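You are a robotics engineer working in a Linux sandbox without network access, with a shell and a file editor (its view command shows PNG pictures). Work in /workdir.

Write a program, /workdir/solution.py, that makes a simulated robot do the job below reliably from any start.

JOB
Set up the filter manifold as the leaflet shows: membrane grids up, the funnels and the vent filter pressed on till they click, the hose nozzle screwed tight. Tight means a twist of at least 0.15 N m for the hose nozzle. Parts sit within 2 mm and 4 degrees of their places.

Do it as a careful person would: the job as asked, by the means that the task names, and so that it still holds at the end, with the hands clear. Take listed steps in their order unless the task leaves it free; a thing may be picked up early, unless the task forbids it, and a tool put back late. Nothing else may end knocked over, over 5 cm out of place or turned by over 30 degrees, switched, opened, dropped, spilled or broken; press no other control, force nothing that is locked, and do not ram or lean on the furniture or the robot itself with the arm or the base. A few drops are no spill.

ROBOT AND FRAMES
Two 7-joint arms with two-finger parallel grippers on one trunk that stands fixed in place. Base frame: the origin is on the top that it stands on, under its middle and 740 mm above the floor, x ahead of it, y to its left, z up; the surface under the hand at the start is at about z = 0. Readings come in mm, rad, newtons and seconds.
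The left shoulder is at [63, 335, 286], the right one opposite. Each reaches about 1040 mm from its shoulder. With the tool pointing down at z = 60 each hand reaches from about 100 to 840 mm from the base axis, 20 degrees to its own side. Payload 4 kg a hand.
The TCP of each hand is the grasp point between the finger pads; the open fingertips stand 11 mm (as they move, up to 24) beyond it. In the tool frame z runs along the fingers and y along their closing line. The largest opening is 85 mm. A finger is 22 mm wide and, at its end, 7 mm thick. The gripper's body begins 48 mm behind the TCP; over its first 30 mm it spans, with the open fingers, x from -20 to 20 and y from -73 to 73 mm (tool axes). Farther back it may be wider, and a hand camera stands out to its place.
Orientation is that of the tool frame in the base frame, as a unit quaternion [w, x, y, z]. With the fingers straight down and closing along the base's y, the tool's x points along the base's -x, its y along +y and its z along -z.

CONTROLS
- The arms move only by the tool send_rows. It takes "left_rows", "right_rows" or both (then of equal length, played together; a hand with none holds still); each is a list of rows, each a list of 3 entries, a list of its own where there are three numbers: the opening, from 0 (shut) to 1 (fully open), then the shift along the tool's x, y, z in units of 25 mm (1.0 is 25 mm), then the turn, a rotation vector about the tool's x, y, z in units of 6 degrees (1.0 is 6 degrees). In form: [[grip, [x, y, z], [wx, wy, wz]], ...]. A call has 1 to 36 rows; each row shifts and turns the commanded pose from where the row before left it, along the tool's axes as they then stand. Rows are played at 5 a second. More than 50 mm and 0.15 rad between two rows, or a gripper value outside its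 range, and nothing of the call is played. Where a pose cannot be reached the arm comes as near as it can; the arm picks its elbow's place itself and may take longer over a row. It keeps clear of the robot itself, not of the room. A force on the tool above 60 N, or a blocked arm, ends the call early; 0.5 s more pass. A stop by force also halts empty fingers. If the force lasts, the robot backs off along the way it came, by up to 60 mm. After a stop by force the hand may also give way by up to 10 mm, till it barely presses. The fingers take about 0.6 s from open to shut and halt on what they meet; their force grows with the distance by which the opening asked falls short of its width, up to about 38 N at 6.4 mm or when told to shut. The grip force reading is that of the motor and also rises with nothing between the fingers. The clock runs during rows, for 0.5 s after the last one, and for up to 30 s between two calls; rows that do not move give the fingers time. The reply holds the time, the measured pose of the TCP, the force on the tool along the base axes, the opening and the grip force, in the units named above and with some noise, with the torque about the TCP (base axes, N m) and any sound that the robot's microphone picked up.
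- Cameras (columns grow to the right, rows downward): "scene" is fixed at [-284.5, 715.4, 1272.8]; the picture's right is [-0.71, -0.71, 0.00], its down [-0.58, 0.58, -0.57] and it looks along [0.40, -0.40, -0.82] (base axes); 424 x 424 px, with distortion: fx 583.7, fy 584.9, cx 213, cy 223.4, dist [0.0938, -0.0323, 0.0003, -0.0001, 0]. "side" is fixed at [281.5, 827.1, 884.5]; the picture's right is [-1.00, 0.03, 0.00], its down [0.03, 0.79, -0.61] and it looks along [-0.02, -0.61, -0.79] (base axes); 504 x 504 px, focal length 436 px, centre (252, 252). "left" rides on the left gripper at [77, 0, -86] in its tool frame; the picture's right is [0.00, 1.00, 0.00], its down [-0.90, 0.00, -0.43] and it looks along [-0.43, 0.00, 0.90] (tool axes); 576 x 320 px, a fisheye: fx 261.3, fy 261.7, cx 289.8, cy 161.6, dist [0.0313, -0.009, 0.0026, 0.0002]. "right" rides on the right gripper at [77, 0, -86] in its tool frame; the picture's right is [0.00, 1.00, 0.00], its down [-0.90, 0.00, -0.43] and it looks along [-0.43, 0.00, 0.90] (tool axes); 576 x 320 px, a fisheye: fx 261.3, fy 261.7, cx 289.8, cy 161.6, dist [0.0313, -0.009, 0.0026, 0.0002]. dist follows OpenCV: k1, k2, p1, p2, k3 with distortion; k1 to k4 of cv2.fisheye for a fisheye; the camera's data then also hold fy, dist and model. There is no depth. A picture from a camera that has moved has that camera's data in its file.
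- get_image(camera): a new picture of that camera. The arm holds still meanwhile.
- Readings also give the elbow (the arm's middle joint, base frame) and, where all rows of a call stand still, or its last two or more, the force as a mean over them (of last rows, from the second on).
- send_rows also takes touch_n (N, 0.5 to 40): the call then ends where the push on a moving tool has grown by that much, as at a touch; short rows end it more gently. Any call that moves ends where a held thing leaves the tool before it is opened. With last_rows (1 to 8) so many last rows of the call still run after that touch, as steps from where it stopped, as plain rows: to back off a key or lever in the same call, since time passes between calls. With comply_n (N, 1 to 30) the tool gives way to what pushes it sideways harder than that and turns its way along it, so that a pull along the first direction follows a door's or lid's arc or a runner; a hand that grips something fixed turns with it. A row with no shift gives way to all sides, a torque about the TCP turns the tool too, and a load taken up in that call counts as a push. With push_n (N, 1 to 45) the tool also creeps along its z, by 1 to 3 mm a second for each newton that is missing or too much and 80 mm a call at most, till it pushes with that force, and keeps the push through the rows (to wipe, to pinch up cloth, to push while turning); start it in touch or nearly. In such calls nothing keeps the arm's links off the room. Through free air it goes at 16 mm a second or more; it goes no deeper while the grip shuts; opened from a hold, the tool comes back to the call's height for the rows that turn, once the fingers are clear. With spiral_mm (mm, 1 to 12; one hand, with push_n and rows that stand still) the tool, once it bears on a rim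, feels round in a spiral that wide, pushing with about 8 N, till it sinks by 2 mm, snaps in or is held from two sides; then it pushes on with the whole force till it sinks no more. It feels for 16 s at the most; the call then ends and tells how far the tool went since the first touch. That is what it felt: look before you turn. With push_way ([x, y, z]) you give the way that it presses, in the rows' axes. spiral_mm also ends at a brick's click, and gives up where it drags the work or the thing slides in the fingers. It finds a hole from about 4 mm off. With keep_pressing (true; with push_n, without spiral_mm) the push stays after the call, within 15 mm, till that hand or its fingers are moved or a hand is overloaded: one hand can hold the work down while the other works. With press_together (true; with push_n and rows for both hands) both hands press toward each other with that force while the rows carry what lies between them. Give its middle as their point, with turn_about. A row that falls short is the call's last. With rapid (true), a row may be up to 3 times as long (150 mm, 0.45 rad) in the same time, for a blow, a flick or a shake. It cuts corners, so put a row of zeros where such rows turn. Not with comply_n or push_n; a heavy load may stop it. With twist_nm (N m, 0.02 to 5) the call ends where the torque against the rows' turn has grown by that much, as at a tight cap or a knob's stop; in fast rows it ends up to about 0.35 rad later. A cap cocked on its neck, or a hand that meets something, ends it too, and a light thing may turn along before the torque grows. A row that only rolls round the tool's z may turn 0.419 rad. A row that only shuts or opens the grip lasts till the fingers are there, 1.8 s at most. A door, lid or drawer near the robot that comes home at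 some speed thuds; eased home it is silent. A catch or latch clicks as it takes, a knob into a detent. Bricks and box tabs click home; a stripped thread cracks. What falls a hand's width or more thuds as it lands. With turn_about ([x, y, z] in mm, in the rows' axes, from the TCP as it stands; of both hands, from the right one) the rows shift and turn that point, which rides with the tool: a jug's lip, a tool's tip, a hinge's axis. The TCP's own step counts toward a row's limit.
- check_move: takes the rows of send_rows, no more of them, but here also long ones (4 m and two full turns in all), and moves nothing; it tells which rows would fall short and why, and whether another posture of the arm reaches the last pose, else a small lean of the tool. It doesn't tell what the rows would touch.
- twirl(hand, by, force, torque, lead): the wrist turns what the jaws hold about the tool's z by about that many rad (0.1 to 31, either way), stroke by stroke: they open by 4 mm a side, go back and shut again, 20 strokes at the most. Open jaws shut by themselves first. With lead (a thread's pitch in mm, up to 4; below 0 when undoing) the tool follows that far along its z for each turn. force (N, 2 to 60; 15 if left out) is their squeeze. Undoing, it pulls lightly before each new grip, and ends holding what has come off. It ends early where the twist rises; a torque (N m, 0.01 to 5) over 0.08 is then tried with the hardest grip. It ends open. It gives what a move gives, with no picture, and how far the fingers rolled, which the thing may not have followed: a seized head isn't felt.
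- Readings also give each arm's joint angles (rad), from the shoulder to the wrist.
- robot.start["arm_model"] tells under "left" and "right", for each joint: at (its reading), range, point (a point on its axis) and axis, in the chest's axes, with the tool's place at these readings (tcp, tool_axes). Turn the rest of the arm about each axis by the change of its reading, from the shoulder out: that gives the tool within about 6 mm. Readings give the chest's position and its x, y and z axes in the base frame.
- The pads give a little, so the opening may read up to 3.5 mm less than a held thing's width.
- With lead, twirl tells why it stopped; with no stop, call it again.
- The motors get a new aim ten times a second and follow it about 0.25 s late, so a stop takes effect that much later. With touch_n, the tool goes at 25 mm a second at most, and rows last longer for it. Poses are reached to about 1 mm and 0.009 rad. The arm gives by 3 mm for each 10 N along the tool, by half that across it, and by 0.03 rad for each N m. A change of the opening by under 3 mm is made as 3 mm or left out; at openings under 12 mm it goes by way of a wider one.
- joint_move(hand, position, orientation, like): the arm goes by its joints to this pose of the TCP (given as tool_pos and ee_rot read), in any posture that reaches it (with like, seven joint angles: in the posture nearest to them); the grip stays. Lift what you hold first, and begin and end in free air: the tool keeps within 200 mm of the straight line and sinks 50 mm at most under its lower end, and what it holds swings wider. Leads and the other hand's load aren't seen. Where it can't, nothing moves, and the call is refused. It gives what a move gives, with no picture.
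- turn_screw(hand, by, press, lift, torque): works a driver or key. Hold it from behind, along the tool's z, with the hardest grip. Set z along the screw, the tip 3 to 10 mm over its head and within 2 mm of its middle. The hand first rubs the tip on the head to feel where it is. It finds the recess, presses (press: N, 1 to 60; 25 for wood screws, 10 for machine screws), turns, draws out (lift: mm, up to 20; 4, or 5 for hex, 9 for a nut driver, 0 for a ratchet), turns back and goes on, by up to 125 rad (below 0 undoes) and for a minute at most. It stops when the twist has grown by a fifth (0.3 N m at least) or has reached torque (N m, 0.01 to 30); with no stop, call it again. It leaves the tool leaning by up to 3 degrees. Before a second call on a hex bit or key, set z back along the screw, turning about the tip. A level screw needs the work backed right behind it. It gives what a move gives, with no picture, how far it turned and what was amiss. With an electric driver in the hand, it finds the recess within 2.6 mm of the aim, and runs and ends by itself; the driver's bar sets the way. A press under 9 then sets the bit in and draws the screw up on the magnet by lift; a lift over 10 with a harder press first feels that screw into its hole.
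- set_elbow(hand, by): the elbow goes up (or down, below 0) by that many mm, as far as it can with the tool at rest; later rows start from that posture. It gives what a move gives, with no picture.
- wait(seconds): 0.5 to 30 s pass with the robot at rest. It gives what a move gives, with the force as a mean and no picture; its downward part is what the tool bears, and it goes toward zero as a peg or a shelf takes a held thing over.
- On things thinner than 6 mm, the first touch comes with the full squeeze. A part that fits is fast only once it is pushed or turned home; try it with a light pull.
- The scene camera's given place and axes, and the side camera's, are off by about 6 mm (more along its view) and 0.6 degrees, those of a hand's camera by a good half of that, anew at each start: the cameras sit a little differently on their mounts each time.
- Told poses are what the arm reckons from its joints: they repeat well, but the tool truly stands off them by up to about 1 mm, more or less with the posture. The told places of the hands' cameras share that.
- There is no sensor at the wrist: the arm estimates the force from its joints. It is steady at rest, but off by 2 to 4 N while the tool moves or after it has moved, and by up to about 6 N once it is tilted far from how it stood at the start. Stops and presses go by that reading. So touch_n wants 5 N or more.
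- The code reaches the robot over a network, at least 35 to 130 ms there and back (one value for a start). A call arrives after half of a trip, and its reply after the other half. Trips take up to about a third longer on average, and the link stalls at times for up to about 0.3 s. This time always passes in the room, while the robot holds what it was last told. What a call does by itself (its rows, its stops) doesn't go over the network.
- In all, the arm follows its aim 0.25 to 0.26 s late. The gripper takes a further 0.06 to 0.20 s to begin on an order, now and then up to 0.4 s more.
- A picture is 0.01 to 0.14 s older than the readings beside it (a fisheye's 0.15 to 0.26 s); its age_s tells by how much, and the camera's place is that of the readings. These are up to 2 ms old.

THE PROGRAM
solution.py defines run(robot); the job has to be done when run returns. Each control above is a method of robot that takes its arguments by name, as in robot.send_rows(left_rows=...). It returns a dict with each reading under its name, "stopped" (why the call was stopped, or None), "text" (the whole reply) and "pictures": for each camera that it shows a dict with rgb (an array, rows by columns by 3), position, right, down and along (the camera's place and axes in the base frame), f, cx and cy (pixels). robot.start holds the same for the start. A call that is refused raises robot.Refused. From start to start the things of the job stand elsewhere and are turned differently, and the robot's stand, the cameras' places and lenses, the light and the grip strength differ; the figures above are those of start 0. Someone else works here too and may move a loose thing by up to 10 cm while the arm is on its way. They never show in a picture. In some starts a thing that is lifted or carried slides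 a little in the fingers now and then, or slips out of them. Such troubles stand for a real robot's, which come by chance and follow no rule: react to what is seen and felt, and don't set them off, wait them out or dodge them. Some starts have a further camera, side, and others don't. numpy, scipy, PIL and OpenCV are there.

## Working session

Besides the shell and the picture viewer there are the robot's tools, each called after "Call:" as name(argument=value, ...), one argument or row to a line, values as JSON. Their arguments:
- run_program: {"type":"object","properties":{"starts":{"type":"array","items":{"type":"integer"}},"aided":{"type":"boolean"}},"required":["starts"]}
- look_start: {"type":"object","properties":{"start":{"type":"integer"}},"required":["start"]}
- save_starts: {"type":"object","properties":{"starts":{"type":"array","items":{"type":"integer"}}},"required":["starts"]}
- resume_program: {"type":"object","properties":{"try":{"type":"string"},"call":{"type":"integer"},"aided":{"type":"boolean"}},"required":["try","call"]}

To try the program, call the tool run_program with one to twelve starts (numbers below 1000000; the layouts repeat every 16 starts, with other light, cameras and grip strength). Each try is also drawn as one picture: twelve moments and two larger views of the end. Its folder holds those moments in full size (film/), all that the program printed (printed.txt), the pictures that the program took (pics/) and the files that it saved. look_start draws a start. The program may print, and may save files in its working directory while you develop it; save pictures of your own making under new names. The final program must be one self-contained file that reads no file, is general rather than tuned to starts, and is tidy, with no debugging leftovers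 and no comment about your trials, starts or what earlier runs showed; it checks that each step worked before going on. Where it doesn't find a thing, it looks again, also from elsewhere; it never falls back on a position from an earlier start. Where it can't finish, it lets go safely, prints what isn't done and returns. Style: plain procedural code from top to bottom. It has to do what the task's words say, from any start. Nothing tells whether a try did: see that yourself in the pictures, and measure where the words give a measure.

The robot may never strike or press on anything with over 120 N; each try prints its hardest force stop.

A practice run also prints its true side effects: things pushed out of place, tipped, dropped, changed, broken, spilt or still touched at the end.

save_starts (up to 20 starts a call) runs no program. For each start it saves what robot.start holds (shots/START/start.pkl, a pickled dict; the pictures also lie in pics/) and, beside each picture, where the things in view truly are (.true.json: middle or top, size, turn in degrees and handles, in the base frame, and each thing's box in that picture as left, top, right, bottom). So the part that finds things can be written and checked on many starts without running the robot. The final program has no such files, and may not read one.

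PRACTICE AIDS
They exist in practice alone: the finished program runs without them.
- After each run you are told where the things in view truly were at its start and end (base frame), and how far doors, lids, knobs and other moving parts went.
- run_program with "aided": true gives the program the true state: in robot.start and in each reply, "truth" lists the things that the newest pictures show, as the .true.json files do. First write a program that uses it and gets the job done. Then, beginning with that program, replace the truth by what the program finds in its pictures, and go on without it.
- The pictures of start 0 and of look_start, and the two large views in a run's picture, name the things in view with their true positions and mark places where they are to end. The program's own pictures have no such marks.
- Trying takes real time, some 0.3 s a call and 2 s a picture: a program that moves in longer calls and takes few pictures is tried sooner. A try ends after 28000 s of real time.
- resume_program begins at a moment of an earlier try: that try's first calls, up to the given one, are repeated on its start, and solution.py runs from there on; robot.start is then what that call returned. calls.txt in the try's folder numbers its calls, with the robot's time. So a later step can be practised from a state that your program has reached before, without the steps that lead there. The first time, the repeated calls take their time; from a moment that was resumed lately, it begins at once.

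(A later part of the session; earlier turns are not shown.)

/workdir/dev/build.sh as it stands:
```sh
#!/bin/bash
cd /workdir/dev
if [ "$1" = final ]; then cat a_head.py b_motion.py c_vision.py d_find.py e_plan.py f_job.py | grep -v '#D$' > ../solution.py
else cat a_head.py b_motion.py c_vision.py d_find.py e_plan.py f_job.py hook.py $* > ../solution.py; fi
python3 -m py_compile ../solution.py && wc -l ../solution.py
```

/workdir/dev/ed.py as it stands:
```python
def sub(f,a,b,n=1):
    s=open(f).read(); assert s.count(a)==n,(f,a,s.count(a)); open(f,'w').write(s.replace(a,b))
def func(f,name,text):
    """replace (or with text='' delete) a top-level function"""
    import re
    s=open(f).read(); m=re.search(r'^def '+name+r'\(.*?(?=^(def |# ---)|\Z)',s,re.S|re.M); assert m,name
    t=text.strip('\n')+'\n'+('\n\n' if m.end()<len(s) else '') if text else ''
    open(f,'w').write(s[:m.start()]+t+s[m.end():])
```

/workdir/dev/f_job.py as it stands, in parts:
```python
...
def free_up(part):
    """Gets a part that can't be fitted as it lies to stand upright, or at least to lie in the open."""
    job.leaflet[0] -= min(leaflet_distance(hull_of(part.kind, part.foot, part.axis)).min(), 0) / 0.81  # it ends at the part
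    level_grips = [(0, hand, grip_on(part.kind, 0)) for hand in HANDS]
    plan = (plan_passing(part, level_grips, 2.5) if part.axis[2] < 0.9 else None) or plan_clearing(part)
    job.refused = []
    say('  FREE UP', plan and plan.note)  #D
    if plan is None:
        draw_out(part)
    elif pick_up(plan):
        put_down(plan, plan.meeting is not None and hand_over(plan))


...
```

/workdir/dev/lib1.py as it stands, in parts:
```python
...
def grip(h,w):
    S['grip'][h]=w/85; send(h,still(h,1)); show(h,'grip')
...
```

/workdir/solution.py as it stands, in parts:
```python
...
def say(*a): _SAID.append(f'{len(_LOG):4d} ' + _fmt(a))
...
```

```bash
cd /workdir/dev && cat c_vision.py d_find.py | grep -v '#D$'
```

```text
# ---------------------------------------------------------------- pictures

def eye_of(view, mount):
    """The camera's place and axes, corrected by the shift and turn of its mount."""
    turn = Rotation.from_rotvec(mount[3:], degrees=True).as_matrix()
    return view.place + view.axes @ mount[:3], view.axes @ turn


def project(view, points, eye=None):
    place, axes = eye or view.eye
    x, y, z = np.moveaxis((points - place) @ axes, -1, 0)
    radius = np.hypot(x, y) + 1e-9
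    angle = np.arctan2(radius, z)
    scale = angle * np.polyval(view.lens, angle * angle) / radius
    return np.stack([x * scale, y * scale], -1) * view.focal + view.centre


def sample(layer, pixels):
    """Values of a picture layer; whatever lies outside takes the value of the border."""
    rows = np.clip(np.rint(pixels[..., 1]), 0, layer.shape[0] - 1).astype(int)
    columns = np.clip(np.rint(pixels[..., 0]), 0, layer.shape[1] - 1).astype(int)
    return layer[rows, columns]


def ramp(value, low, high):
    return np.clip((value - low) / (high - low), 0, 1)


def without(view, bodies, margin):
    """The view with the convex bodies (sets of points) masked out."""
    hidden = np.zeros(view.free.shape, np.uint8)
    for body in bodies:
        hull = cv2.convexHull(np.rint(project(view, body)).astype(np.int32))
        cv2.fillConvexPoly(hidden, hull, 1)
    hidden = cv2.dilate(hidden, np.ones((2 * margin + 1, 2 * margin + 1), np.uint8))
    return Record(**{**vars(view), 'free': view.free & (hidden == 0)})


def camera_of(picture, hand, pose, width):
    """A view that holds no more than the camera of this picture, with the fingers masked out."""
    rows, columns = np.indices(picture['rgb'].shape[:2])
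    free = np.hypot(columns - picture['cx'], rows - picture['cy']) < 275
    free[:3] = free[-3:] = False
    axes = Rotation.from_matrix(np.array([picture[name] for name in ('right', 'down', 'along')]).T)
    view = Record(hand=hand, pose=pose, width=width, free=free, place=np.array(picture['position'], float),
                  axes=axes.as_matrix(), lens=np.append(np.array(picture['dist'])[::-1], 1),
                  focal=np.array([picture['f'], picture['fy']]), centre=np.array([picture['cx'], picture['cy']]))
    view.eye = eye_of(view, job.mount[hand])
    half, tip = width / 2, fingertip(width)
    pad = np.vstack([grid([-11.5, 11.5], [half, half + 8], [tip]),
                     grid([-11.5, 11.5], [half, half + 17], [tip - 20, tip - 38])])
    links = np.vstack([grid([-19, 17], [half + 5, half + 34], [tip - 40]), grid([-19, 17], [8, half + 34], [-50])])
    bodies = [body * [1, side, 1] for body in (pad, links) for side in (1, -1)]
    bodies.append(grid([-20, 20], [-40, 0, 40], [-48, -70]))
    return without(view, [pose[:3] + body @ axes_of(pose).T for body in bodies], 2)


def table_colour(view, rgb):
    """The colour of the table, as the bluer half of it shows in this camera's pictures so far."""
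    pixels = project(view, grid(np.arange(0, 381, 10), np.arange(-650, 651, 10), [0]))
    colours, known = sample(rgb, pixels)[sample(view.free, pixels)], job.table_colours[view.hand]
    if len(colours) > 300:
        blueness = colours[:, 2] - colours[:, 0]
        known.append(np.median(colours[blueness >= np.percentile(blueness, 40)], axis=0))
    return np.median(known or [[120, 140, 150]], axis=0).astype(np.float32)


def view_of(picture, hand, pose, width):
    """A picture with its camera, its colours relative to the table's, its edge directions and its colour cues."""
    view, rgb = camera_of(picture, hand, pose, width), picture['rgb'].astype(np.float32)
    view.rgb = cv2.GaussianBlur(rgb / table_colour(view, rgb), (0, 0), 0.5)
    dx, dy = (cv2.Sobel(view.rgb, -1, *order, scale=1 / 8) for order in ((1, 0), (0, 1)))
    xx, yy, xy = (cv2.GaussianBlur(product.sum(2), (0, 0), 0.7) for product in (dx * dx, dy * dy, dx * dy))
    view.directions = np.stack([xx - yy, 2 * xy], -1) / (xx + yy + 0.05 ** 2)[..., None]
    red, green, blue = np.moveaxis(view.rgb + 0.05, -1, 0)
    pale = ramp(red / blue, 1.9, 1.6)
    lined = cv2.GaussianBlur(np.linalg.norm(cv2.GaussianBlur(view.directions, (0, 0), 1), axis=2), (0, 0), 4)
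    view.cues = {'red': ramp(red / green, 1.7, 2.0),
                 'yellow': ramp(green / blue, 1.5, 2.0) * ramp(red / green, 1.9, 1.7),
                 'white': pale * ramp(red / blue, 1.1, 1.2) * ramp(red, 0.7, 1.1),
                 'grey': pale * ramp(red / blue, 1.02, 1.12),
                 'clear': ramp(lined, 0.12, 0.24) * ramp(red / blue, 1.3, 1.2) * ramp(green, 0.45, 0.6)}
    return view


def squeezed(view, pose, ratio):
    """The view in which a round body looks as it does when a hand at this pose squashes it to this ratio."""
    tool, axes = pose[:3], axes_of(pose)
    squash = axes * [1, ratio, 1] @ axes.T
    return Record(**{**vars(view), 'eye': (tool + np.linalg.solve(squash, view.eye[0] - tool), squash @ view.eye[1])})


def look(hand):
    picture = job.robot.get_image(camera=hand)['pictures'][hand]
    return view_of(picture, hand, tool_pose(hand), float(reading(hand, 'grip_width')))


# ---------------------------------------------------------------- fitting shapes to pictures

def edges_of(view, kind, foot, axis):
    """Points on the edges of a body that face the camera, from its foot, and their normals in the picture."""
    shape, frame = SHAPES[kind], frame_of(axis)
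    eye = (view.eye[0] - foot) @ frame
    points, tangents = [], []
    for radius, height in shape.rings:
        spokes = heading(np.linspace(0, 360, int(8 + 1.8 * radius), endpoint=False))
        points.append(radius * spokes + height * UP)
        tangents.append(np.cross(UP, spokes))
    for (r0, z0), (r1, z1) in zip(shape.outline, np.roll(shape.outline, -1, axis=0)):
        if z0 - z1 > 5 and min(r0, r1) > 0:
            cosine = (r0 - (r1 - r0) / (z1 - z0) * (z0 - eye[2])) / (np.hypot(eye[0], eye[1]) + 1e-6)
            for side in (1, -1) if abs(cosine) < 0.8 else ():
                spoke = heading(yaw_of(eye) + side * np.degrees(np.arccos(cosine)))
                start, end = r0 * spoke + z0 * UP, r1 * spoke + z1 * UP
                points.append(np.linspace(start, end, 2 + int((z0 - z1) / 4))[1:-1])
                tangents.append(np.tile(unit(end - start), (len(points[-1]), 1)))
    points, tangents = np.vstack(points), np.vstack(tangents)
    solid = np.zeros((500, 200), np.uint8)
    cv2.fillPoly(solid, [np.rint(4 * (np.array(shape.outline) + [0, 2])).astype(np.int32)], 1)
    solid = cv2.erode(solid, np.ones((3, 3), np.uint8))
    rays = points[:, None] + unit(eye - points)[:, None] * np.arange(1.5, 80, 0.8)[:, None]
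    seen = ~sample(solid, 4 * np.stack([np.hypot(rays[..., 0], rays[..., 1]), rays[..., 2] + 2], -1)).any(1)
    points, tangents = points[seen] @ frame.T, tangents[seen] @ frame.T
    along = unit(project(view, foot + points + 0.1 * tangents) - project(view, foot + points))
    return points, along[:, ::-1] * [1, -1]


def edge_match(views, kind, feet, axis):
    """How well the body's edges show in the views, for each of these nearby feet (0 to 1)."""
    total = count = least = 0
    for view in views:
        points, normals = edges_of(view, kind, feet.mean(0), axis)
        pixels = project(view, feet[:, None] + points)
        free = sample(view.free, pixels)
        wanted = np.stack([normals[:, 0] ** 2 - normals[:, 1] ** 2, 2 * normals[:, 0] * normals[:, 1]], -1)
        total = total + ((sample(view.directions, pixels) * wanted).sum(2) * free).sum(1)
        count = count + free.sum(1)
        least += 0.5 * len(points)
    return total / np.maximum(count, least)


def match(views, kind, feet, axis):
    """The edge match, lowered where the body's colour doesn't show."""
    shape = SHAPES[kind]
    tinted = circles(shape.tinted, 12) @ frame_of(axis).T
    total = count = 0
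    for view in views:
        pixels = project(view, feet[:, None] + tinted)
        free = sample(view.free, pixels)
        total, count = total + (sample(view.cues[shape.colour], pixels) * free).sum(1), count + free.sum(1)
    enough = 0.5 if shape.colour in ('grey', 'clear') else 0.8
    return edge_match(views, kind, feet, axis) * ramp(total / np.maximum(count, 1), 0, enough)


def refine(views, kind, foot, axis, shifts, turns=()):
    """Moves the body onto the nearest edges. Shifts and turns are the ways it may move, each as
    long as its likely size. Gives the foot, the axis and the share of its edges that were met."""
    ways = np.array([[*way, 0, 0, 0] for way in shifts] + [[0, 0, 0, *np.radians(way)] for way in turns])
    middle = np.mean([height for _, height in SHAPES[kind].rings])
    moved, share = np.zeros(len(ways)), 0
    for reach in (2.5, 2, 1.5, 1, 0.8):
        slopes, misses, clear = [], [], []
        for view in views:
            points, normals = edges_of(view, kind, foot, axis)
            pixels = project(view, foot + points)
            free = sample(view.free, pixels)
            if not free.any():
                continue
            points, normals, pixels = points[free], normals[free], pixels[free]
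            steps = np.arange(-45, 46) / 10
            lines = (pixels[:, None] + normals[:, None] * steps[:, None]).astype(np.float32)
            values = cv2.remap(view.rgb, lines[..., 0], lines[..., 1], cv2.INTER_CUBIC)
            contrast = np.linalg.norm(values[:, 10:] - values[:, :-10], axis=2)
            peaks = contrast[:, 1:-1] * (contrast[:, 1:-1] >= np.maximum(contrast[:, :-2], contrast[:, 2:]))
            best = (peaks * np.exp(-0.5 * (steps[6:-6] / reach) ** 2)).argmax(1)
            miss, strength = steps[6:-6][best], peaks[np.arange(len(best)), best]
            motions = ways[:, None, :3] + np.cross(ways[:, None, 3:], points - middle * axis)
            slopes.append(((project(view, foot + points + 0.01 * motions) - pixels) * normals).sum(2).T / 0.01)
            misses.append(miss)
            clear.append(ramp(strength, 0.03, 0.1))
        if not slopes:
            break
        slopes, misses, clear = np.vstack(slopes), np.concatenate(misses), np.concatenate(clear)
        weights = clear / (1 + (misses / (0.6 * reach)) ** 2) ** 2
        step = np.linalg.solve(slopes.T @ (slopes * weights[:, None]) + np.eye(len(ways)),
                               slopes.T @ (weights * misses) - moved)
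        moved += step
        turned = Rotation.from_rotvec(step @ ways[:, 3:]).apply(axis)
        foot, axis = foot + step @ ways[:, :3] + middle * (axis - turned), turned
        share = clear @ ramp(np.abs(misses), 1.4, 0.6) / max(len(clear), 15)
    return foot, axis, share


def grid_shows(view, face, axis):
    """Whether a membrane's grid shows on this face, as waves of its pitch; None if the face is hidden."""
    spots = grid(np.arange(-16, 16, 0.5), np.arange(-16, 16, 0.5), [0]).reshape(64, 64, 3)
    pixels = project(view, face + spots @ frame_of(axis).T).astype(np.float32)
    weights = sample(view.free, pixels) * ramp(np.linalg.norm(spots, axis=2), 17, 12)
    if weights.mean() < 0.2:
        return None
    shade = cv2.remap(view.rgb.mean(2), pixels[..., 0], pixels[..., 1], cv2.INTER_CUBIC)
    waves = np.abs(np.fft.fft2((shade - cv2.GaussianBlur(shade, (0, 0), 3)) * weights, (128, 128)))
    rates = np.fft.fftfreq(128, 0.5)
    waves = waves[np.abs(np.hypot(rates[:, None], rates) - 0.32) < 0.05]
    return bool(waves.max() > 7 * np.median(waves))


def ring_shows(views, foot, axis):
    """Whether a funnel's blue ring shows at this end of it rather than at the other."""
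    ends = foot + circles([(27.5, 5), (27.5, 63)], 48) @ frame_of(axis).T
    colours = np.stack([sample(view.rgb, project(view, ends)) + 0.05 for view in views], 1)
    free = np.stack([sample(view.free, project(view, ends)) for view in views], 1)
    blueness = ramp(colours[..., 0] / colours[..., 2], 0.95, 0.6) * free
    return blueness[:48].sum() >= blueness[48:].sum()


def drain_shows(view, face, axis):
    """Whether this face has the dark hole of a filter base in its middle."""
    hole, ring = (sample(view.rgb[..., 1], project(view, face + circles([(radius, 0)], 12) @ frame_of(axis).T))
                  for radius in (1.5, 9))
    return hole.min() < 0.6 * np.median(ring)


# ---------------------------------------------------------------- finding things

def nearest_views(views, place, count):
    """The nearest views in which neither the fingers nor an arm's column hide this place."""
    usable = []
    for view in views:
        ray = np.linspace(place, view.place, 20)
        hidden = any((np.linalg.norm(ray[:, :2] - column, axis=1) < 50).any() for column in COLUMN.values())
        if not hidden and sample(view.free, project(view, place + circles([(15, 0)], 6))).sum() >= 4:
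            usable.append(view)
    return sorted(usable, key=lambda view: np.linalg.norm(view.place - place))[:count]


def coloured_patches(views, kind, height):
    """Middles of the 30 mm squares of the table over which the colour of this kind shows."""
    xs, ys = np.arange(-57, 600, 6), np.arange(-837, 840, 6)
    places = grid(xs, ys, [height])
    total = weight = 0
    for view in views:
        pixels = project(view, places)
        counts = sample(view.free, pixels) / np.linalg.norm(places - view.place, axis=1) ** 2
        total, weight = total + counts * sample(view.cues[SHAPES[kind].colour], pixels), weight + counts
    level = cv2.blur((total / (weight + 1e-9)).reshape(len(xs), len(ys)), (3, 3))
    level = level.reshape(-1, 5, len(ys) // 5, 5).max(axis=(1, 3))
    return grid(xs[2::5], ys[2::5], [height])[level.ravel() > 0.45]


def best_near(views, kind, foot, axis, reach, step):
    """The best matching foot within a level square round the given one, and its score."""
    offsets = np.arange(-reach, reach + 0.01, step)
    feet = foot + grid(offsets, offsets, [0])
    scores = match(views, kind, feet, axis)
    return scores.max(), feet[scores.argmax()]


def find_all(views, kind, rests, patches, view_count):
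    """Things of this kind over the patches, the clearest first. A rest is an axis and a foot height."""
    found = []
    for patch in patches:
        near = nearest_views(views, patch, view_count)
        for axis, height in rests if near else ():
            foot = np.append((patch - middle_of(kind) * axis)[:2], height)
            score, foot = best_near(near, kind, foot, axis, 15, 2)
            score *= (len(near) / view_count) ** 0.25
            found.append(Record(kind=kind, foot=foot, axis=axis, port=None, score=score))
    kept = []
    for thing in sorted(found, key=lambda thing: -thing.score):
        if thing.score > 0.15 and all(np.linalg.norm(centre_of(thing) - centre_of(other)) > 25 for other in kept):
            kept.append(thing)
    return kept


def rests_of(kind):
    """The axes and foot heights with which a part can rest on the table or in its stand."""
    outline = np.array(SHAPES[kind].outline, np.float32)
    hull = cv2.convexHull(np.vstack([outline, outline * np.float32([-1, 1])]))[:, 0].astype(float)
    rests = [(UP, PARTS[kind].stands)] if PARTS[kind].stands else []
    for start, end in zip(hull, np.roll(hull, -1, axis=0)):
        outward = unit(end - start)[::-1] * [1, -1]
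        if np.linalg.norm(end - start) > 12 and outward[0] > -0.01:
            headings = heading(np.arange(0, 360, 20 if outward[0] > 0.01 else 360))
            rests += [(outward[0] * way - outward[1] * UP, outward @ start) for way in headings]
    return rests


def fit_freely(views, kind, place):
    """The best fitting pose of a part that lies in any way near this place."""
    blurred = [Record(**{**vars(view), 'directions': cv2.GaussianBlur(view.directions, (0, 0), 2)}) for view in views]
    centres = place + grid(np.arange(-18, 19, 3), np.arange(-18, 19, 3), np.arange(-15, 26, 5))
    guesses, fits = [], []
    for tilt in np.radians(np.arange(0, 91 if kind == 'membrane' else 181, 15)):
        for way in heading(np.linspace(0, 360, int(1 + 26 * np.sin(tilt)), endpoint=False)):
            axis = np.sin(tilt) * way + np.cos(tilt) * UP
            feet = centres - middle_of(kind) * axis
            feet = feet[feet[:, 2] > -3 - hull_of(kind, 0, axis)[:, 2].min()]
            if len(feet):
                scores = match(blurred, kind, feet, axis)
                guesses.append((scores.max(), feet[scores.argmax()], axis))
    for _, foot, axis in sorted(guesses, key=lambda guess: -guess[0])[:20]:
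        for _ in range(2):
            foot, axis, _ = refine(views, kind, foot, axis, 3 * np.eye(3), 8 * frame_of(axis).T[:2])
        fits.append(Record(kind=kind, foot=foot, axis=axis, port=None, score=match(views, kind, foot[None], axis)[0]))
    return max(fits, key=lambda fit: fit.score)


def port_place(offset, manifold=None):
    """Where a port stands on the table, by its distance from the manifold's middle toward the vent."""
    x, y, angle = job.manifold if manifold is None else manifold
    return np.array([x, y, 0]) + np.multiply.outer(offset, heading(angle))


def find_manifold(views):
    """The manifold's x, y and heading, from three cups in a row 100 mm apart; None if there are none."""
    cups = find_all(views, 'cup', [(UP, 0)], coloured_patches(views, 'cup', 102), 1)[:12]
    best, manifold = 0.9, None
    for first in cups:
        for last in cups:
            span, middle = last.foot - first.foot, (last.foot + first.foot) / 2
            if abs(np.linalg.norm(span) - 200) < 14 and span[1] > 0:
                score = first.score + last.score + max(
                    cup.score * (np.linalg.norm(cup.foot - middle) < 10) for cup in cups)
                if score > best:
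                    best, manifold = score, np.append(middle[:2], yaw_of(span))
    return manifold


def calibrate(hand, views):
    """Fits the camera's mount and the manifold to the cups in the views; says whether they agree."""
    for reach in (14, 5, 3):
        sightings = []
        for view in views:
            for offset in (-100, 0, 100):
                top = port_place(offset) + 102 * UP
                if nearest_views([view], top, 1) and angle_between(unit(view.place - top), UP) < 52:
                    _, foot = best_near([view], 'cup', port_place(offset), UP, reach, 1)
                    foot, _, share = refine([view], 'cup', foot, UP, np.diag([5, 5, reach / 2]))
                    if share > 0.45:
                        sightings.append((view, offset, project(view, foot + 102 * UP)))
        if len(sightings) < 6:
            return False

        def misses(values):
            errors = [(project(view, port_place(offset, values[6:]) + 102 * UP, eye_of(view, values[:6])) - pixel)
                      * np.linalg.norm(view.place - port_place(offset) - 102 * UP) / view.focal
                      for view, offset, pixel in sightings]
            return np.concatenate([*errors, values[:6] / [16, 16, 16, 1, 1, 1]])

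        fit = least_squares(misses, np.concatenate([job.mount[hand], job.manifold]), loss='soft_l1', f_scale=0.7)
        job.mount[hand], job.manifold = fit.x[:6], fit.x[6:]
        for view in views:
            view.eye = eye_of(view, job.mount[hand])
    return np.median(np.abs(fit.fun[:-6])) < 0.7


def leaflet_frame(leaflet):
    """The middle of the leaflet's front edge, and its axes: backward, along that edge, up."""
    return np.append(leaflet[:2], 0), np.stack([heading(leaflet[2]), heading(leaflet[2] + 90), UP], 1)


def find_leaflet(views):
    """The x and y of the middle of the leaflet's front edge, and the heading of its slope."""
    paper = grid([8, 30, 60], np.linspace(-200, 200, 7), [0])
    paper[:, 2] = 1.38 * paper[:, 0]
    beside = np.vstack([grid([-10], np.linspace(-200, 200, 7), [0]), grid([0], [-225, 225], [0])])
    places = grid(np.arange(330, 560, 8), np.arange(-480, 481, 16), [0])
    best, leaflet = -np.inf, None
    for angle in range(-24, 25, 3):
        points = places[:, None] + np.vstack([paper, beside]) @ leaflet_frame([0, 0, angle])[1].T
        total = count = 0
        for view in views:
            pixels = project(view, points)
            free = sample(view.free, pixels)
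            total, count = total + free * (sample(view.cues['white'], pixels) - 0.4), count + free
        level = total / np.maximum(count, 1)
        scores = level[:, :len(paper)].sum(1) - 2 * level[:, len(paper):].sum(1)
        if scores.max() > best:
            best, leaflet = scores.max(), np.append(places[scores.argmax(), :2], angle)
    return leaflet
```

```bash
cd /workdir/dev && cat e_plan.py | grep -v '#D$'
```

```text
# ---------------------------------------------------------------- room and reach

def hand_spheres(width, spare, spacing=11):
    """The hand as spheres (x, y, z, radius) in the tool frame, open round a part of this width."""
    half, tip = (width + spare) / 2, fingertip(width)
    pad = grid(np.arange(-11, 11.1, spacing), [width / 2, half + 7], tip - np.arange(0, 38, spacing), [0])
    finger = np.vstack([pad, grid([-4, 4], [half + 7], [tip - 26], [8]), grid([-4, 4], [half + 18], [tip - 48], [15]),
                        grid([0], [20, 0.4 * half + 37], [-68], [22])])
    body = [(0, 0, -105, 43), (-32, 0, -100, 28), (*CAMERA, 22), (50, 0, -110, 24), (55, 22, -165, 36),
            (55, -22, -165, 36), *((0, 0, -back, 50) for back in range(150, 320, 40))]
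    return np.vstack([finger, finger * [1, -1, 1, 1], body])


def placed(points, poses):
    """Points of the tool frame, in the base frame for each of the poses."""
    return poses[..., None, :3] + points[:, :3] @ np.swapaxes(axes_of(poses), -1, -2)


def box_distance(points, low, high):
    outside = np.maximum(np.array(low) - points, points - np.array(high))
    return np.linalg.norm(np.maximum(outside, 0), axis=-1) + np.minimum(outside.max(-1), 0)


def post_distance(points, centre, radius, bottom, top):
    across = np.stack([np.linalg.norm(points[..., :2] - centre[:2], axis=-1), points[..., 2]], -1)
    return box_distance(across, [-radius, bottom], [radius, top])


def thing_distance(points, thing):
    outline = np.array(SHAPES[thing.kind].outline)
    solid = np.ones((220, 80), np.uint8)
    cv2.fillPoly(solid, [np.rint(outline + [0, 50]).astype(np.int32)], 0)
    local = (points - thing.foot) @ frame_of(thing.axis)
    cut = np.stack([np.hypot(local[..., 0], local[..., 1]), local[..., 2] + 50], -1)
    return sample(cv2.distanceTransform(solid, cv2.DIST_L2, 5), cut) + box_distance(cut, [0, 0], [79, 219]).clip(0)


def leaflet_distance(points):
    corner, axes = leaflet_frame(job.leaflet)
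    local = (points - corner) @ axes
    slope = 0.59 * local[..., 2] - 0.81 * local[..., 0]
    return np.maximum(slope, box_distance(local, [0, -220, 0], [200, 220, 270])) - 5


def fixture_distances(points):
    """Distances from the points to the arms' columns, the camera mast and the leaflet."""
    for column in COLUMN.values():
        yield np.minimum(post_distance(points, column, 50, -50, 900), post_distance(points, column, 68, 215, 350))
    yield np.min([post_distance(points, np.zeros(2), 53, -50, 88), post_distance(points, np.zeros(2), 22, 0, 1500),
                  box_distance(points, [-150, -30, 85], [76, 30, 112])], axis=0)
    yield leaflet_distance(points)


def bench_distance(points):
    """Distances from the points to the manifold's body and the parts' stands."""
    local = (points - port_place(0)) @ turn_about_z(job.manifold[2])
    local[..., 0] = np.abs(local[..., 0])
    distances = [box_distance(local, *box) for box in BODY]
    for stand in job.stands:
        block, radius, top = STANDS[stand.kind]
        local = (points - stand.foot * [1, 1, 0]) @ stand.axes
        distances += [box_distance(local, -np.array(block), block), post_distance(points, stand.foot, radius, -50, top)]
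    return np.min(distances, axis=0)


def room_round(points, ignored=None):
    """Distances from the points to the nearest of all known things on the table."""
    things = [thing_distance(points, thing) for thing in job.things if thing is not ignored]
    return np.min([bench_distance(points), *fixture_distances(points), *things], axis=0)


def strain_of(hand, poses):
    """How near the arm comes to each of its limits on a way through these poses; 1 is the limit."""
    joints, span, out = natural_joints(hand, poses.reshape(-1, 6))
    swing, _, _, _, twist, bend, roll = np.abs(joints).T
    strains = np.stack([(300 - span) / 44, (span - 590) / 130, (130 - out) / 50, (swing - 90) / 15, (twist - 50) / 70,
                        (bend - 90) / 22, (roll - 80) / 75], -1)
    return strains.reshape(*poses.shape[:-1], -1).max(-2).clip(0)


def way_in(poses, rise):
    """Poses along the way between these grip poses and the travel height."""
    hover = shifted(poses, rise * UP)
    clear, high = overhead(hover)
    return np.stack([poses, (poses + hover) / 2, hover, (hover + clear) / 2, clear, high], 1)


def costs_of(hand, poses, width, rise, ignored):
    """How awkward each grip pose is for the arm and how tight for the hand; infinite where it won't do."""
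    costs = np.full(len(poses), np.inf)
    axes = axes_of(poses)
    usable = np.flatnonzero((np.abs(axes[:, 2, 1]) < 0.25) & (axes[:, 2, 2] < -0.38))
    if not len(usable):
        return costs
    ways = way_in(poses[usable], rise)
    wound = np.abs(wrap(ways[:, -1, 3] - bearing(hand, ways[:, -1])))
    strain = np.column_stack([strain_of(hand, ways), ((wound - 80) / 70).clip(0)])
    for refused_hand, refused in job.refused:
        same = (np.linalg.norm(ways[:, 0, :3] - refused[:3], axis=1) < 15) & (
            np.abs(wrap(ways[:, 0, 3:] - refused[3:])) < [25, 6, 6]).all(1)
        strain[same & (refused_hand == hand)] = 2
    fit = strain.max(1) < 1
    if not fit.any():
        return costs
    usable, ways, total = usable[fit], ways[fit], 2 * (strain[fit] ** 2).sum(1)
    spheres = hand_spheres(width, SPARE * (width > 0))
    points = placed(spheres, ways.reshape(-1, 6)).reshape(len(ways), -1, len(spheres), 3)
    near = [thing for thing in job.things if np.linalg.norm(thing.foot[:2] - poses[0, :2]) < 280
            and not any(thing is other for other in ignored)]
    total[(np.minimum(points[..., 2], bench_distance(points)) - spheres[:, 3]).min(axis=(1, 2)) < 1] = np.inf
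    for distances in [*fixture_distances(points), *(thing_distance(points, thing) for thing in near)]:
        room = (distances - spheres[:, 3]).min(axis=(1, 2))
        total += np.where(room < 1, np.inf, 8 * ramp(room, 8, 1) ** 2 + 2 * ramp(room, 25, 5) ** 2)
    costs[usable] = total
    return costs


def open_places():
    """Some places on the table, those first that are roomy and within easy reach."""
    places = grid(np.arange(150, 451, 25), np.arange(-600, 601, 25), [0])
    poor = np.linalg.norm(places - [330, 0, 0], axis=1) - 10 * room_round(places + 10 * UP).clip(0, 70)
    return places[poor.argsort()[:300:5]]


def things_at(place):
    """The known things that stand over or under this place."""
    return [thing for thing in job.things if np.linalg.norm((centre_of(thing) - place)[:2]) < 12]


# ---------------------------------------------------------------- choosing grips

def grip_on(kind, lean):
    """The tool's pose in the part's frame: the pads cross its axis within the band, at this lean.
    A thin part is taken nearer to the pads' lower corners."""
    part, sine, cosine = PARTS[kind], np.sin(np.radians(lean)), np.cos(np.radians(lean))
    offset = np.clip(lean / 2, -8, 8) if kind == 'membrane' else 0
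    tip_height = part.low + (11 - abs(offset)) * abs(sine)
    crossing_height = (max(tip_height, part.band[0]) + part.band[1]) / 2
    depth = fingertip(part.width) - (crossing_height - tip_height) / cosine
    return np.array([offset * cosine - depth * sine, 0, crossing_height + offset * sine + depth * cosine, 0, lean, 0])


def pinches(width, height, leans):
    """Grips on a point of an axis, deep in the pads, by their tips or by a corner, and how poor each is."""
    for lean in leans:
        pose = np.array([0, 0, height, 0, lean, 0.])
        for offset, depth, poor in ((0, 7, 0), (0, 1.5, 2), (8, 0.3, 4), (-8, 0.3, 4)):
            yield shifted(pose, axes_of(pose) @ [offset, 0, depth - fingertip(width)]), poor


def poses_for(grip, foot, axis, spins):
    """Where the tool stands for this grip on a part at foot and axis, spun about that axis."""
    frames = frame_of(axis) @ turn_about_z(spins)
    return pose_of(foot + frames @ grip[:3], frames @ axes_of(grip))


def best_pose(hand, kind, grip, foot, axis, rise=HOVER, stroke=0):
    """The cost and the pose of the best way to hold a part here, with room for a clockwise stroke."""
    poses = poses_for(grip, foot, axis, yaw_of(axis) + np.arange(0, 360, 15))
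    costs = costs_of(hand, poses, PARTS[kind].width, rise, things_at(foot + middle_of(kind) * axis))
    costs = np.max([np.roll(costs, steps) for steps in range(stroke // 15 + 1)], axis=0)
    return costs.min(), poses[costs.argmin()]


def best_seating(hand, kind, grip, support):
    part = PARTS[kind]
    seat = np.append(support.foot[:2], part.bears)
    return best_pose(hand, kind, grip, seat, UP, part.entry - part.bears + 45, STROKE * (kind == 'hose nozzle'))


def seating_grips(kind, support):
    """The hands and grips with which a part can be fitted on the support, with their costs, the easiest first."""
    options = []
    for hand in HANDS:
        for lean in (0, -4, -8, 8, -16, 16, -24, 24, -32, 32, -40, 40, -48, 48):
            grip = grip_on(kind, lean)
            cost = best_seating(hand, kind, grip, support)[0] + (abs(lean) / 16) ** 1.5 + 0.5 * (lean != 0)
            if np.isfinite(cost):
                options.append((cost, hand, grip))
    return sorted(options, key=lambda option: option[0])


def plan_fitting(parts, seatings):
    """The easiest part, hand and pose for fitting one of these parts in one grip, or None."""
    best, plan = np.inf, None
    for seat_cost, hand, grip in seatings:
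        for part in parts if seat_cost < best else ():
            over_table = np.clip(1.7 - PARTS[part.kind].low - part.foot[2], 0, 2) * UP
            cost, goal = best_pose(hand, part.kind, grip, part.foot + over_table, part.axis)
            if cost + seat_cost < best:
                best = cost + seat_cost
                plan = Record(hand=hand, part=part, width=PARTS[part.kind].width, goal=goal, meeting=None)
    return plan


def room_between(width, giving, taking):
    """How near two hands come when they hold a part with these grips, and each draws back from it."""
    spheres, ways, rooms = hand_spheres(width, 10, 5.5), np.arange(0, 61, 15)[:, None], []
    for still, leaving in ((giving, taking), (taking, giving)):
        moved = placed(spheres, leaving) - (ways * axes_of(leaving)[:, 2])[:, None]
        gaps = np.linalg.norm(moved[:, :, None] - placed(spheres, still), axis=-1)
        rooms.append((gaps - spheres[:, 3] - spheres[:, 3:]).min())
    return min(rooms)


def meeting_poses(giver, giving, taking):
    """Poses of the two hands that hold one part with these grips between the arms, or None."""
    apart = unit(axes_of(taking)[:, 2] - axes_of(giving)[:, 2])
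    frames = frame_of(heading(90 * SIDE[giver])) @ turn_about_z(np.arange(0, 360, 15)) @ frame_of(apart).T
    middle, pairs, worst = (giving[:3] + taking[:3]) / 2, [], 0
    for hand, grip in ((giver, giving), (OTHER[giver], taking)):
        axes = frames @ axes_of(grip)
        poses = pose_of(MEETING + frames @ (grip[:3] - middle), axes)
        strain = strain_of(hand, np.stack([poses, shifted(poses, -100 * axes[..., 2])], 1)).max(1)
        worst = np.maximum(worst, strain + (axes[:, 2, 2] > 0.15) + (np.abs(poses[:, 4]) > 70))
        pairs.append(poses)
    return [poses[worst.argmin()] for poses in pairs] if worst.min() < 1 else None


def plan_passing(part, takings, room):
    """A way to take a part that lies wrong with one hand and pass it into one of these grips of the other, or None."""
    width, options = PARTS[part.kind].width, []
    for giver in HANDS:
        for giving, poor in pinches(width, PARTS[part.kind].waist, range(60, 301, 15)):
            cost, goal = best_pose(giver, part.kind, giving, part.foot, part.axis)
            options += [(cost + poor + abs(goal[4]) / 15 + seat_cost, giver, giving, goal, grip)
                        for seat_cost, hand, grip in takings if hand != giver and np.isfinite(cost)]
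    for _, giver, giving, goal, grip in sorted(options, key=lambda option: option[0])[:200]:
        for taking in poses_for(grip, np.zeros(3), UP, [90, -90]):
            meeting = meeting_poses(giver, giving, taking)
            if meeting and room_between(width, giving, taking) > room:
                plan = Record(hand=giver, part=part, width=width, goal=goal, meeting=meeting)
                return plan
    return None


def waist_of(points, yaw):
    """The middle and the width of a body where fingers at this yaw close on it."""
    reach = points @ heading(yaw + 90)
    middle = (points[reach < reach.min() + 1].mean(0) + points[reach > reach.max() - 1].mean(0)) / 2
    return middle, min(np.ptp(reach), 85 - SPARE)


def blocked_by(part, shifts):
    """Whether these shifts would take the part into something, or further in than it seems to be."""
    points = hull_of(part.kind, part.foot, part.axis)
    return room_round(points + shifts[..., None, :], part).min(-1) < min(room_round(points, part).min(), 0) - 1


def plan_clearing(part):
    """Any pinch that lifts a hemmed-in part from where it lies, or None."""
    points, best, plan = hull_of(part.kind, part.foot, part.axis), np.inf, None
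    if blocked_by(part, np.linspace(5 * UP, HOVER * UP, 6)).any():
        return None
    turns = np.arange(0, 180, 15 if abs(part.axis[2]) > 0.95 else 90)
    for yaw in yaw_of(part.axis) + turns:
        middle, width = waist_of(points, yaw)
        for grip, poor in pinches(width, 0, range(-60, 61, 15)):
            poses = poses_for(grip, middle, UP, [yaw, yaw + 180])
            for hand in HANDS:
                costs = costs_of(hand, poses, width, HOVER, things_at(centre_of(part))) + poor + abs(grip[4]) / 15
                if costs.min() < best:
                    best = costs.min()
                    plan = Record(hand=hand, part=part, width=width, goal=poses[costs.argmin()], meeting=None)
    return plan


def drawing_holds(part):
    """Ways to get at a part with the fingertips' corners: pinches, and shut fingers on a level top.
    Gives the width between the fingers, the poses, and how poor each is."""
    points, flat = hull_of(part.kind, part.foot, part.axis), abs(part.axis[2]) > 0.95
    lean, short, high = grid(np.arange(-48, 65, 8), [-0.1, 0.1, 0.2, 0.3], [0, 1]).T
    for turn in range(0, 360, 15):
        yaw = yaw_of(part.axis) + turn
        middle, width = waist_of(points, yaw)
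        spots = middle - np.outer((short + 0.05 * high) * width * np.sign(lean), heading(yaw))
        spots[:, 2] = np.where(high, middle[2] - 8, points[:, 2].min() + 1.5)
        holds = [(width, spots, 150 * short ** 2 + 6 * (turn % 90 > 0 and not flat))]
        if flat or abs(part.axis[2]) < 0.1:
            tops = spots.copy() if flat else centre_of(part) + np.outer(short * width * (2 * high - 1), part.axis)
            tops[:, 2] = points[:, 2].max()
            holds.append((0, tops + UP, np.where(thing_distance(tops, part) < 1.5, 12, np.inf)))
        for width, spots, poor in holds:
            poses = np.column_stack([spots, yaw + 0 * lean, lean, 0 * lean])
            axes = axes_of(poses)
            poses = shifted(poses, 11 * np.sign(lean)[:, None] * axes[..., 0] - fingertip(width) * axes[..., 2])
            yield width, poses, poor + np.abs(lean) / 30


def plan_drawing(part):
    """The hold that draws a hemmed-in part farthest into the open, or None.
    Under shut fingers a lying part goes only lengthwise."""
    shifts = np.arange(10, 91, 10)[:, None] * heading(yaw_of(part.axis) + np.arange(0, 360, 20))[:, None]
    blocked, ends, best, plan = blocked_by(part, shifts + UP), centre_of(part) + shifts, np.inf, None
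    gains = room_round(ends[:, :, None] + np.outer([0, 40, 90], UP), part).clip(-20, 70).sum(-1) / 4
    ways = list(zip(shifts, blocked, gains + np.minimum(ends[..., 0], 130) / 2))
    for width, poses, poor in drawing_holds(part):
        for hand in HANDS:
            first = costs_of(hand, poses, width, 0, [part]) + poor
            starts = poses[first.argsort()[:6]]
            for way in ways if width or abs(part.axis[2]) > 0.95 else ways[::9]:
                costs = np.sort(first)[:6]
                for shift, stop, gain in zip(*way):
                    if stop or costs.min() - way[2].max() >= best:
                        break
                    costs = np.maximum(costs, costs_of(hand, shifted(starts, shift), width, 0, [part]))
                    if costs.min() - gain < best:
                        best = costs.min() - gain
                        plan = Record(hand=hand, width=width, goal=starts[costs.argmin()], shift=shift)
    return plan
```

```bash
cd /workdir/dev && grep -n '#D$' e_plan.py c_vision.py d_find.py | cut -c1-220; ./build.sh final; grep -n "say(\|#D\|\.note\b\|open(\|pickle\|truth\|log\b" ../solution.py; awk 'length>125' ../solution.py | wc -l; python3 -m pyflakes ../solution.py 2>&1 | head
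```

```text
e_plan.py:195:                plan.note = 'direct', hand, grip[4], goal, best  #D
e_plan.py:236:                plan.note = 'pass', giver, giving[4], grip[4], goal, _  #D
e_plan.py:269:                    plan.note = 'clear', hand, width, plan.goal, best  #D
c_vision.py:207:    say('  grid', waves.max() / np.median(waves))  #D
c_vision.py:217:    say('  ring', blueness[:48].sum(), blueness[48:].sum())  #D
1706 ../solution.py
0
python3.13: No module named pyflakes
```

```bash
cd /workdir/dev && sed -n 233,238p e_plan.py && cat > /tmp/e1.py <<'EOF'
from ed import *
sub('e_plan.py', """                plan = Record(hand=giver, part=part, width=width, goal=goal, meeting=meeting)
                plan.note = 'pass', giver, giving[4], grip[4], goal, _  #D
                return plan
""", """                say('  PASS', giver, giving[4], grip[4], goal, _)  #D
                return Record(hand=giver, part=part, width=width, goal=goal, meeting=meeting)
""")
s=open('f_job.py').read().replace("plan and plan.note", "plan and vars(plan).get('note', 'pass ')")
open('f_job.py','w').write(s)
EOF
PYTHONPATH=. python3 /tmp/e1.py; ./build.sh final; cat > /tmp/unused.py <<'EOF'
import ast,re,builtins
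src=open('/workdir/solution.py').read(); t=ast.parse(src)
names=[n.name for n in t.body if isinstance(n,ast.FunctionDef)]+[x.id for n in t.body if isinstance(n,ast.Assign) for x in n.targets if isinstance(x,ast.Name)]
print('unused',[n for n in names if len(re.findall(r'\b'+n+r'\b',src))<2])
print('dupes',{n for n in names if names.count(n)>1})
glob=set(names)|set(dir(builtins))|{'np','cv2','Record','least_squares','Rotation'}
for f in t.body:
    if isinstance(f,ast.FunctionDef):
        st={n.id for n in ast.walk(f) if isinstance(n,ast.Name) and isinstance(n.ctx,ast.Store)}|{a.arg for n in ast.walk(f) if isinstance(n,ast.arguments) for a in n.args+([n.kwarg] if n.kwarg else [])}|{n.name for n in ast.walk(f) if isinstance(n,(ast.FunctionDef,ast.ExceptHandler))}
        ld={n.id for n in ast.walk(f) if isinstance(n,ast.Name) and isinstance(n.ctx,ast.Load)}
        if ld-st-glob: print('undefined',f.name,ld-st-glob)
        if st-ld-{'_',f.name}: print('unused local',f.name,st-ld-{'_',f.name})
EOF
python3 /tmp/unused.py
```

```text
            meeting = meeting_poses(giver, giving, taking)
            if meeting and room_between(width, giving, taking) > room:
                plan = Record(hand=giver, part=part, width=width, goal=goal, meeting=meeting)
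                plan.note = 'pass', giver, giving[4], grip[4], goal, _  #D
                return plan
    return None
1705 ../solution.py
unused ['run']
dupes set()
undefined grid {'ranges'}
unused local swing_to {None}
```

```bash
cd /workdir && cp solution.py dev/old/final_054.py && md5sum solution.py
```

```text
9e5ddccfd84ed87075a828c9e57576ae  solution.py
```

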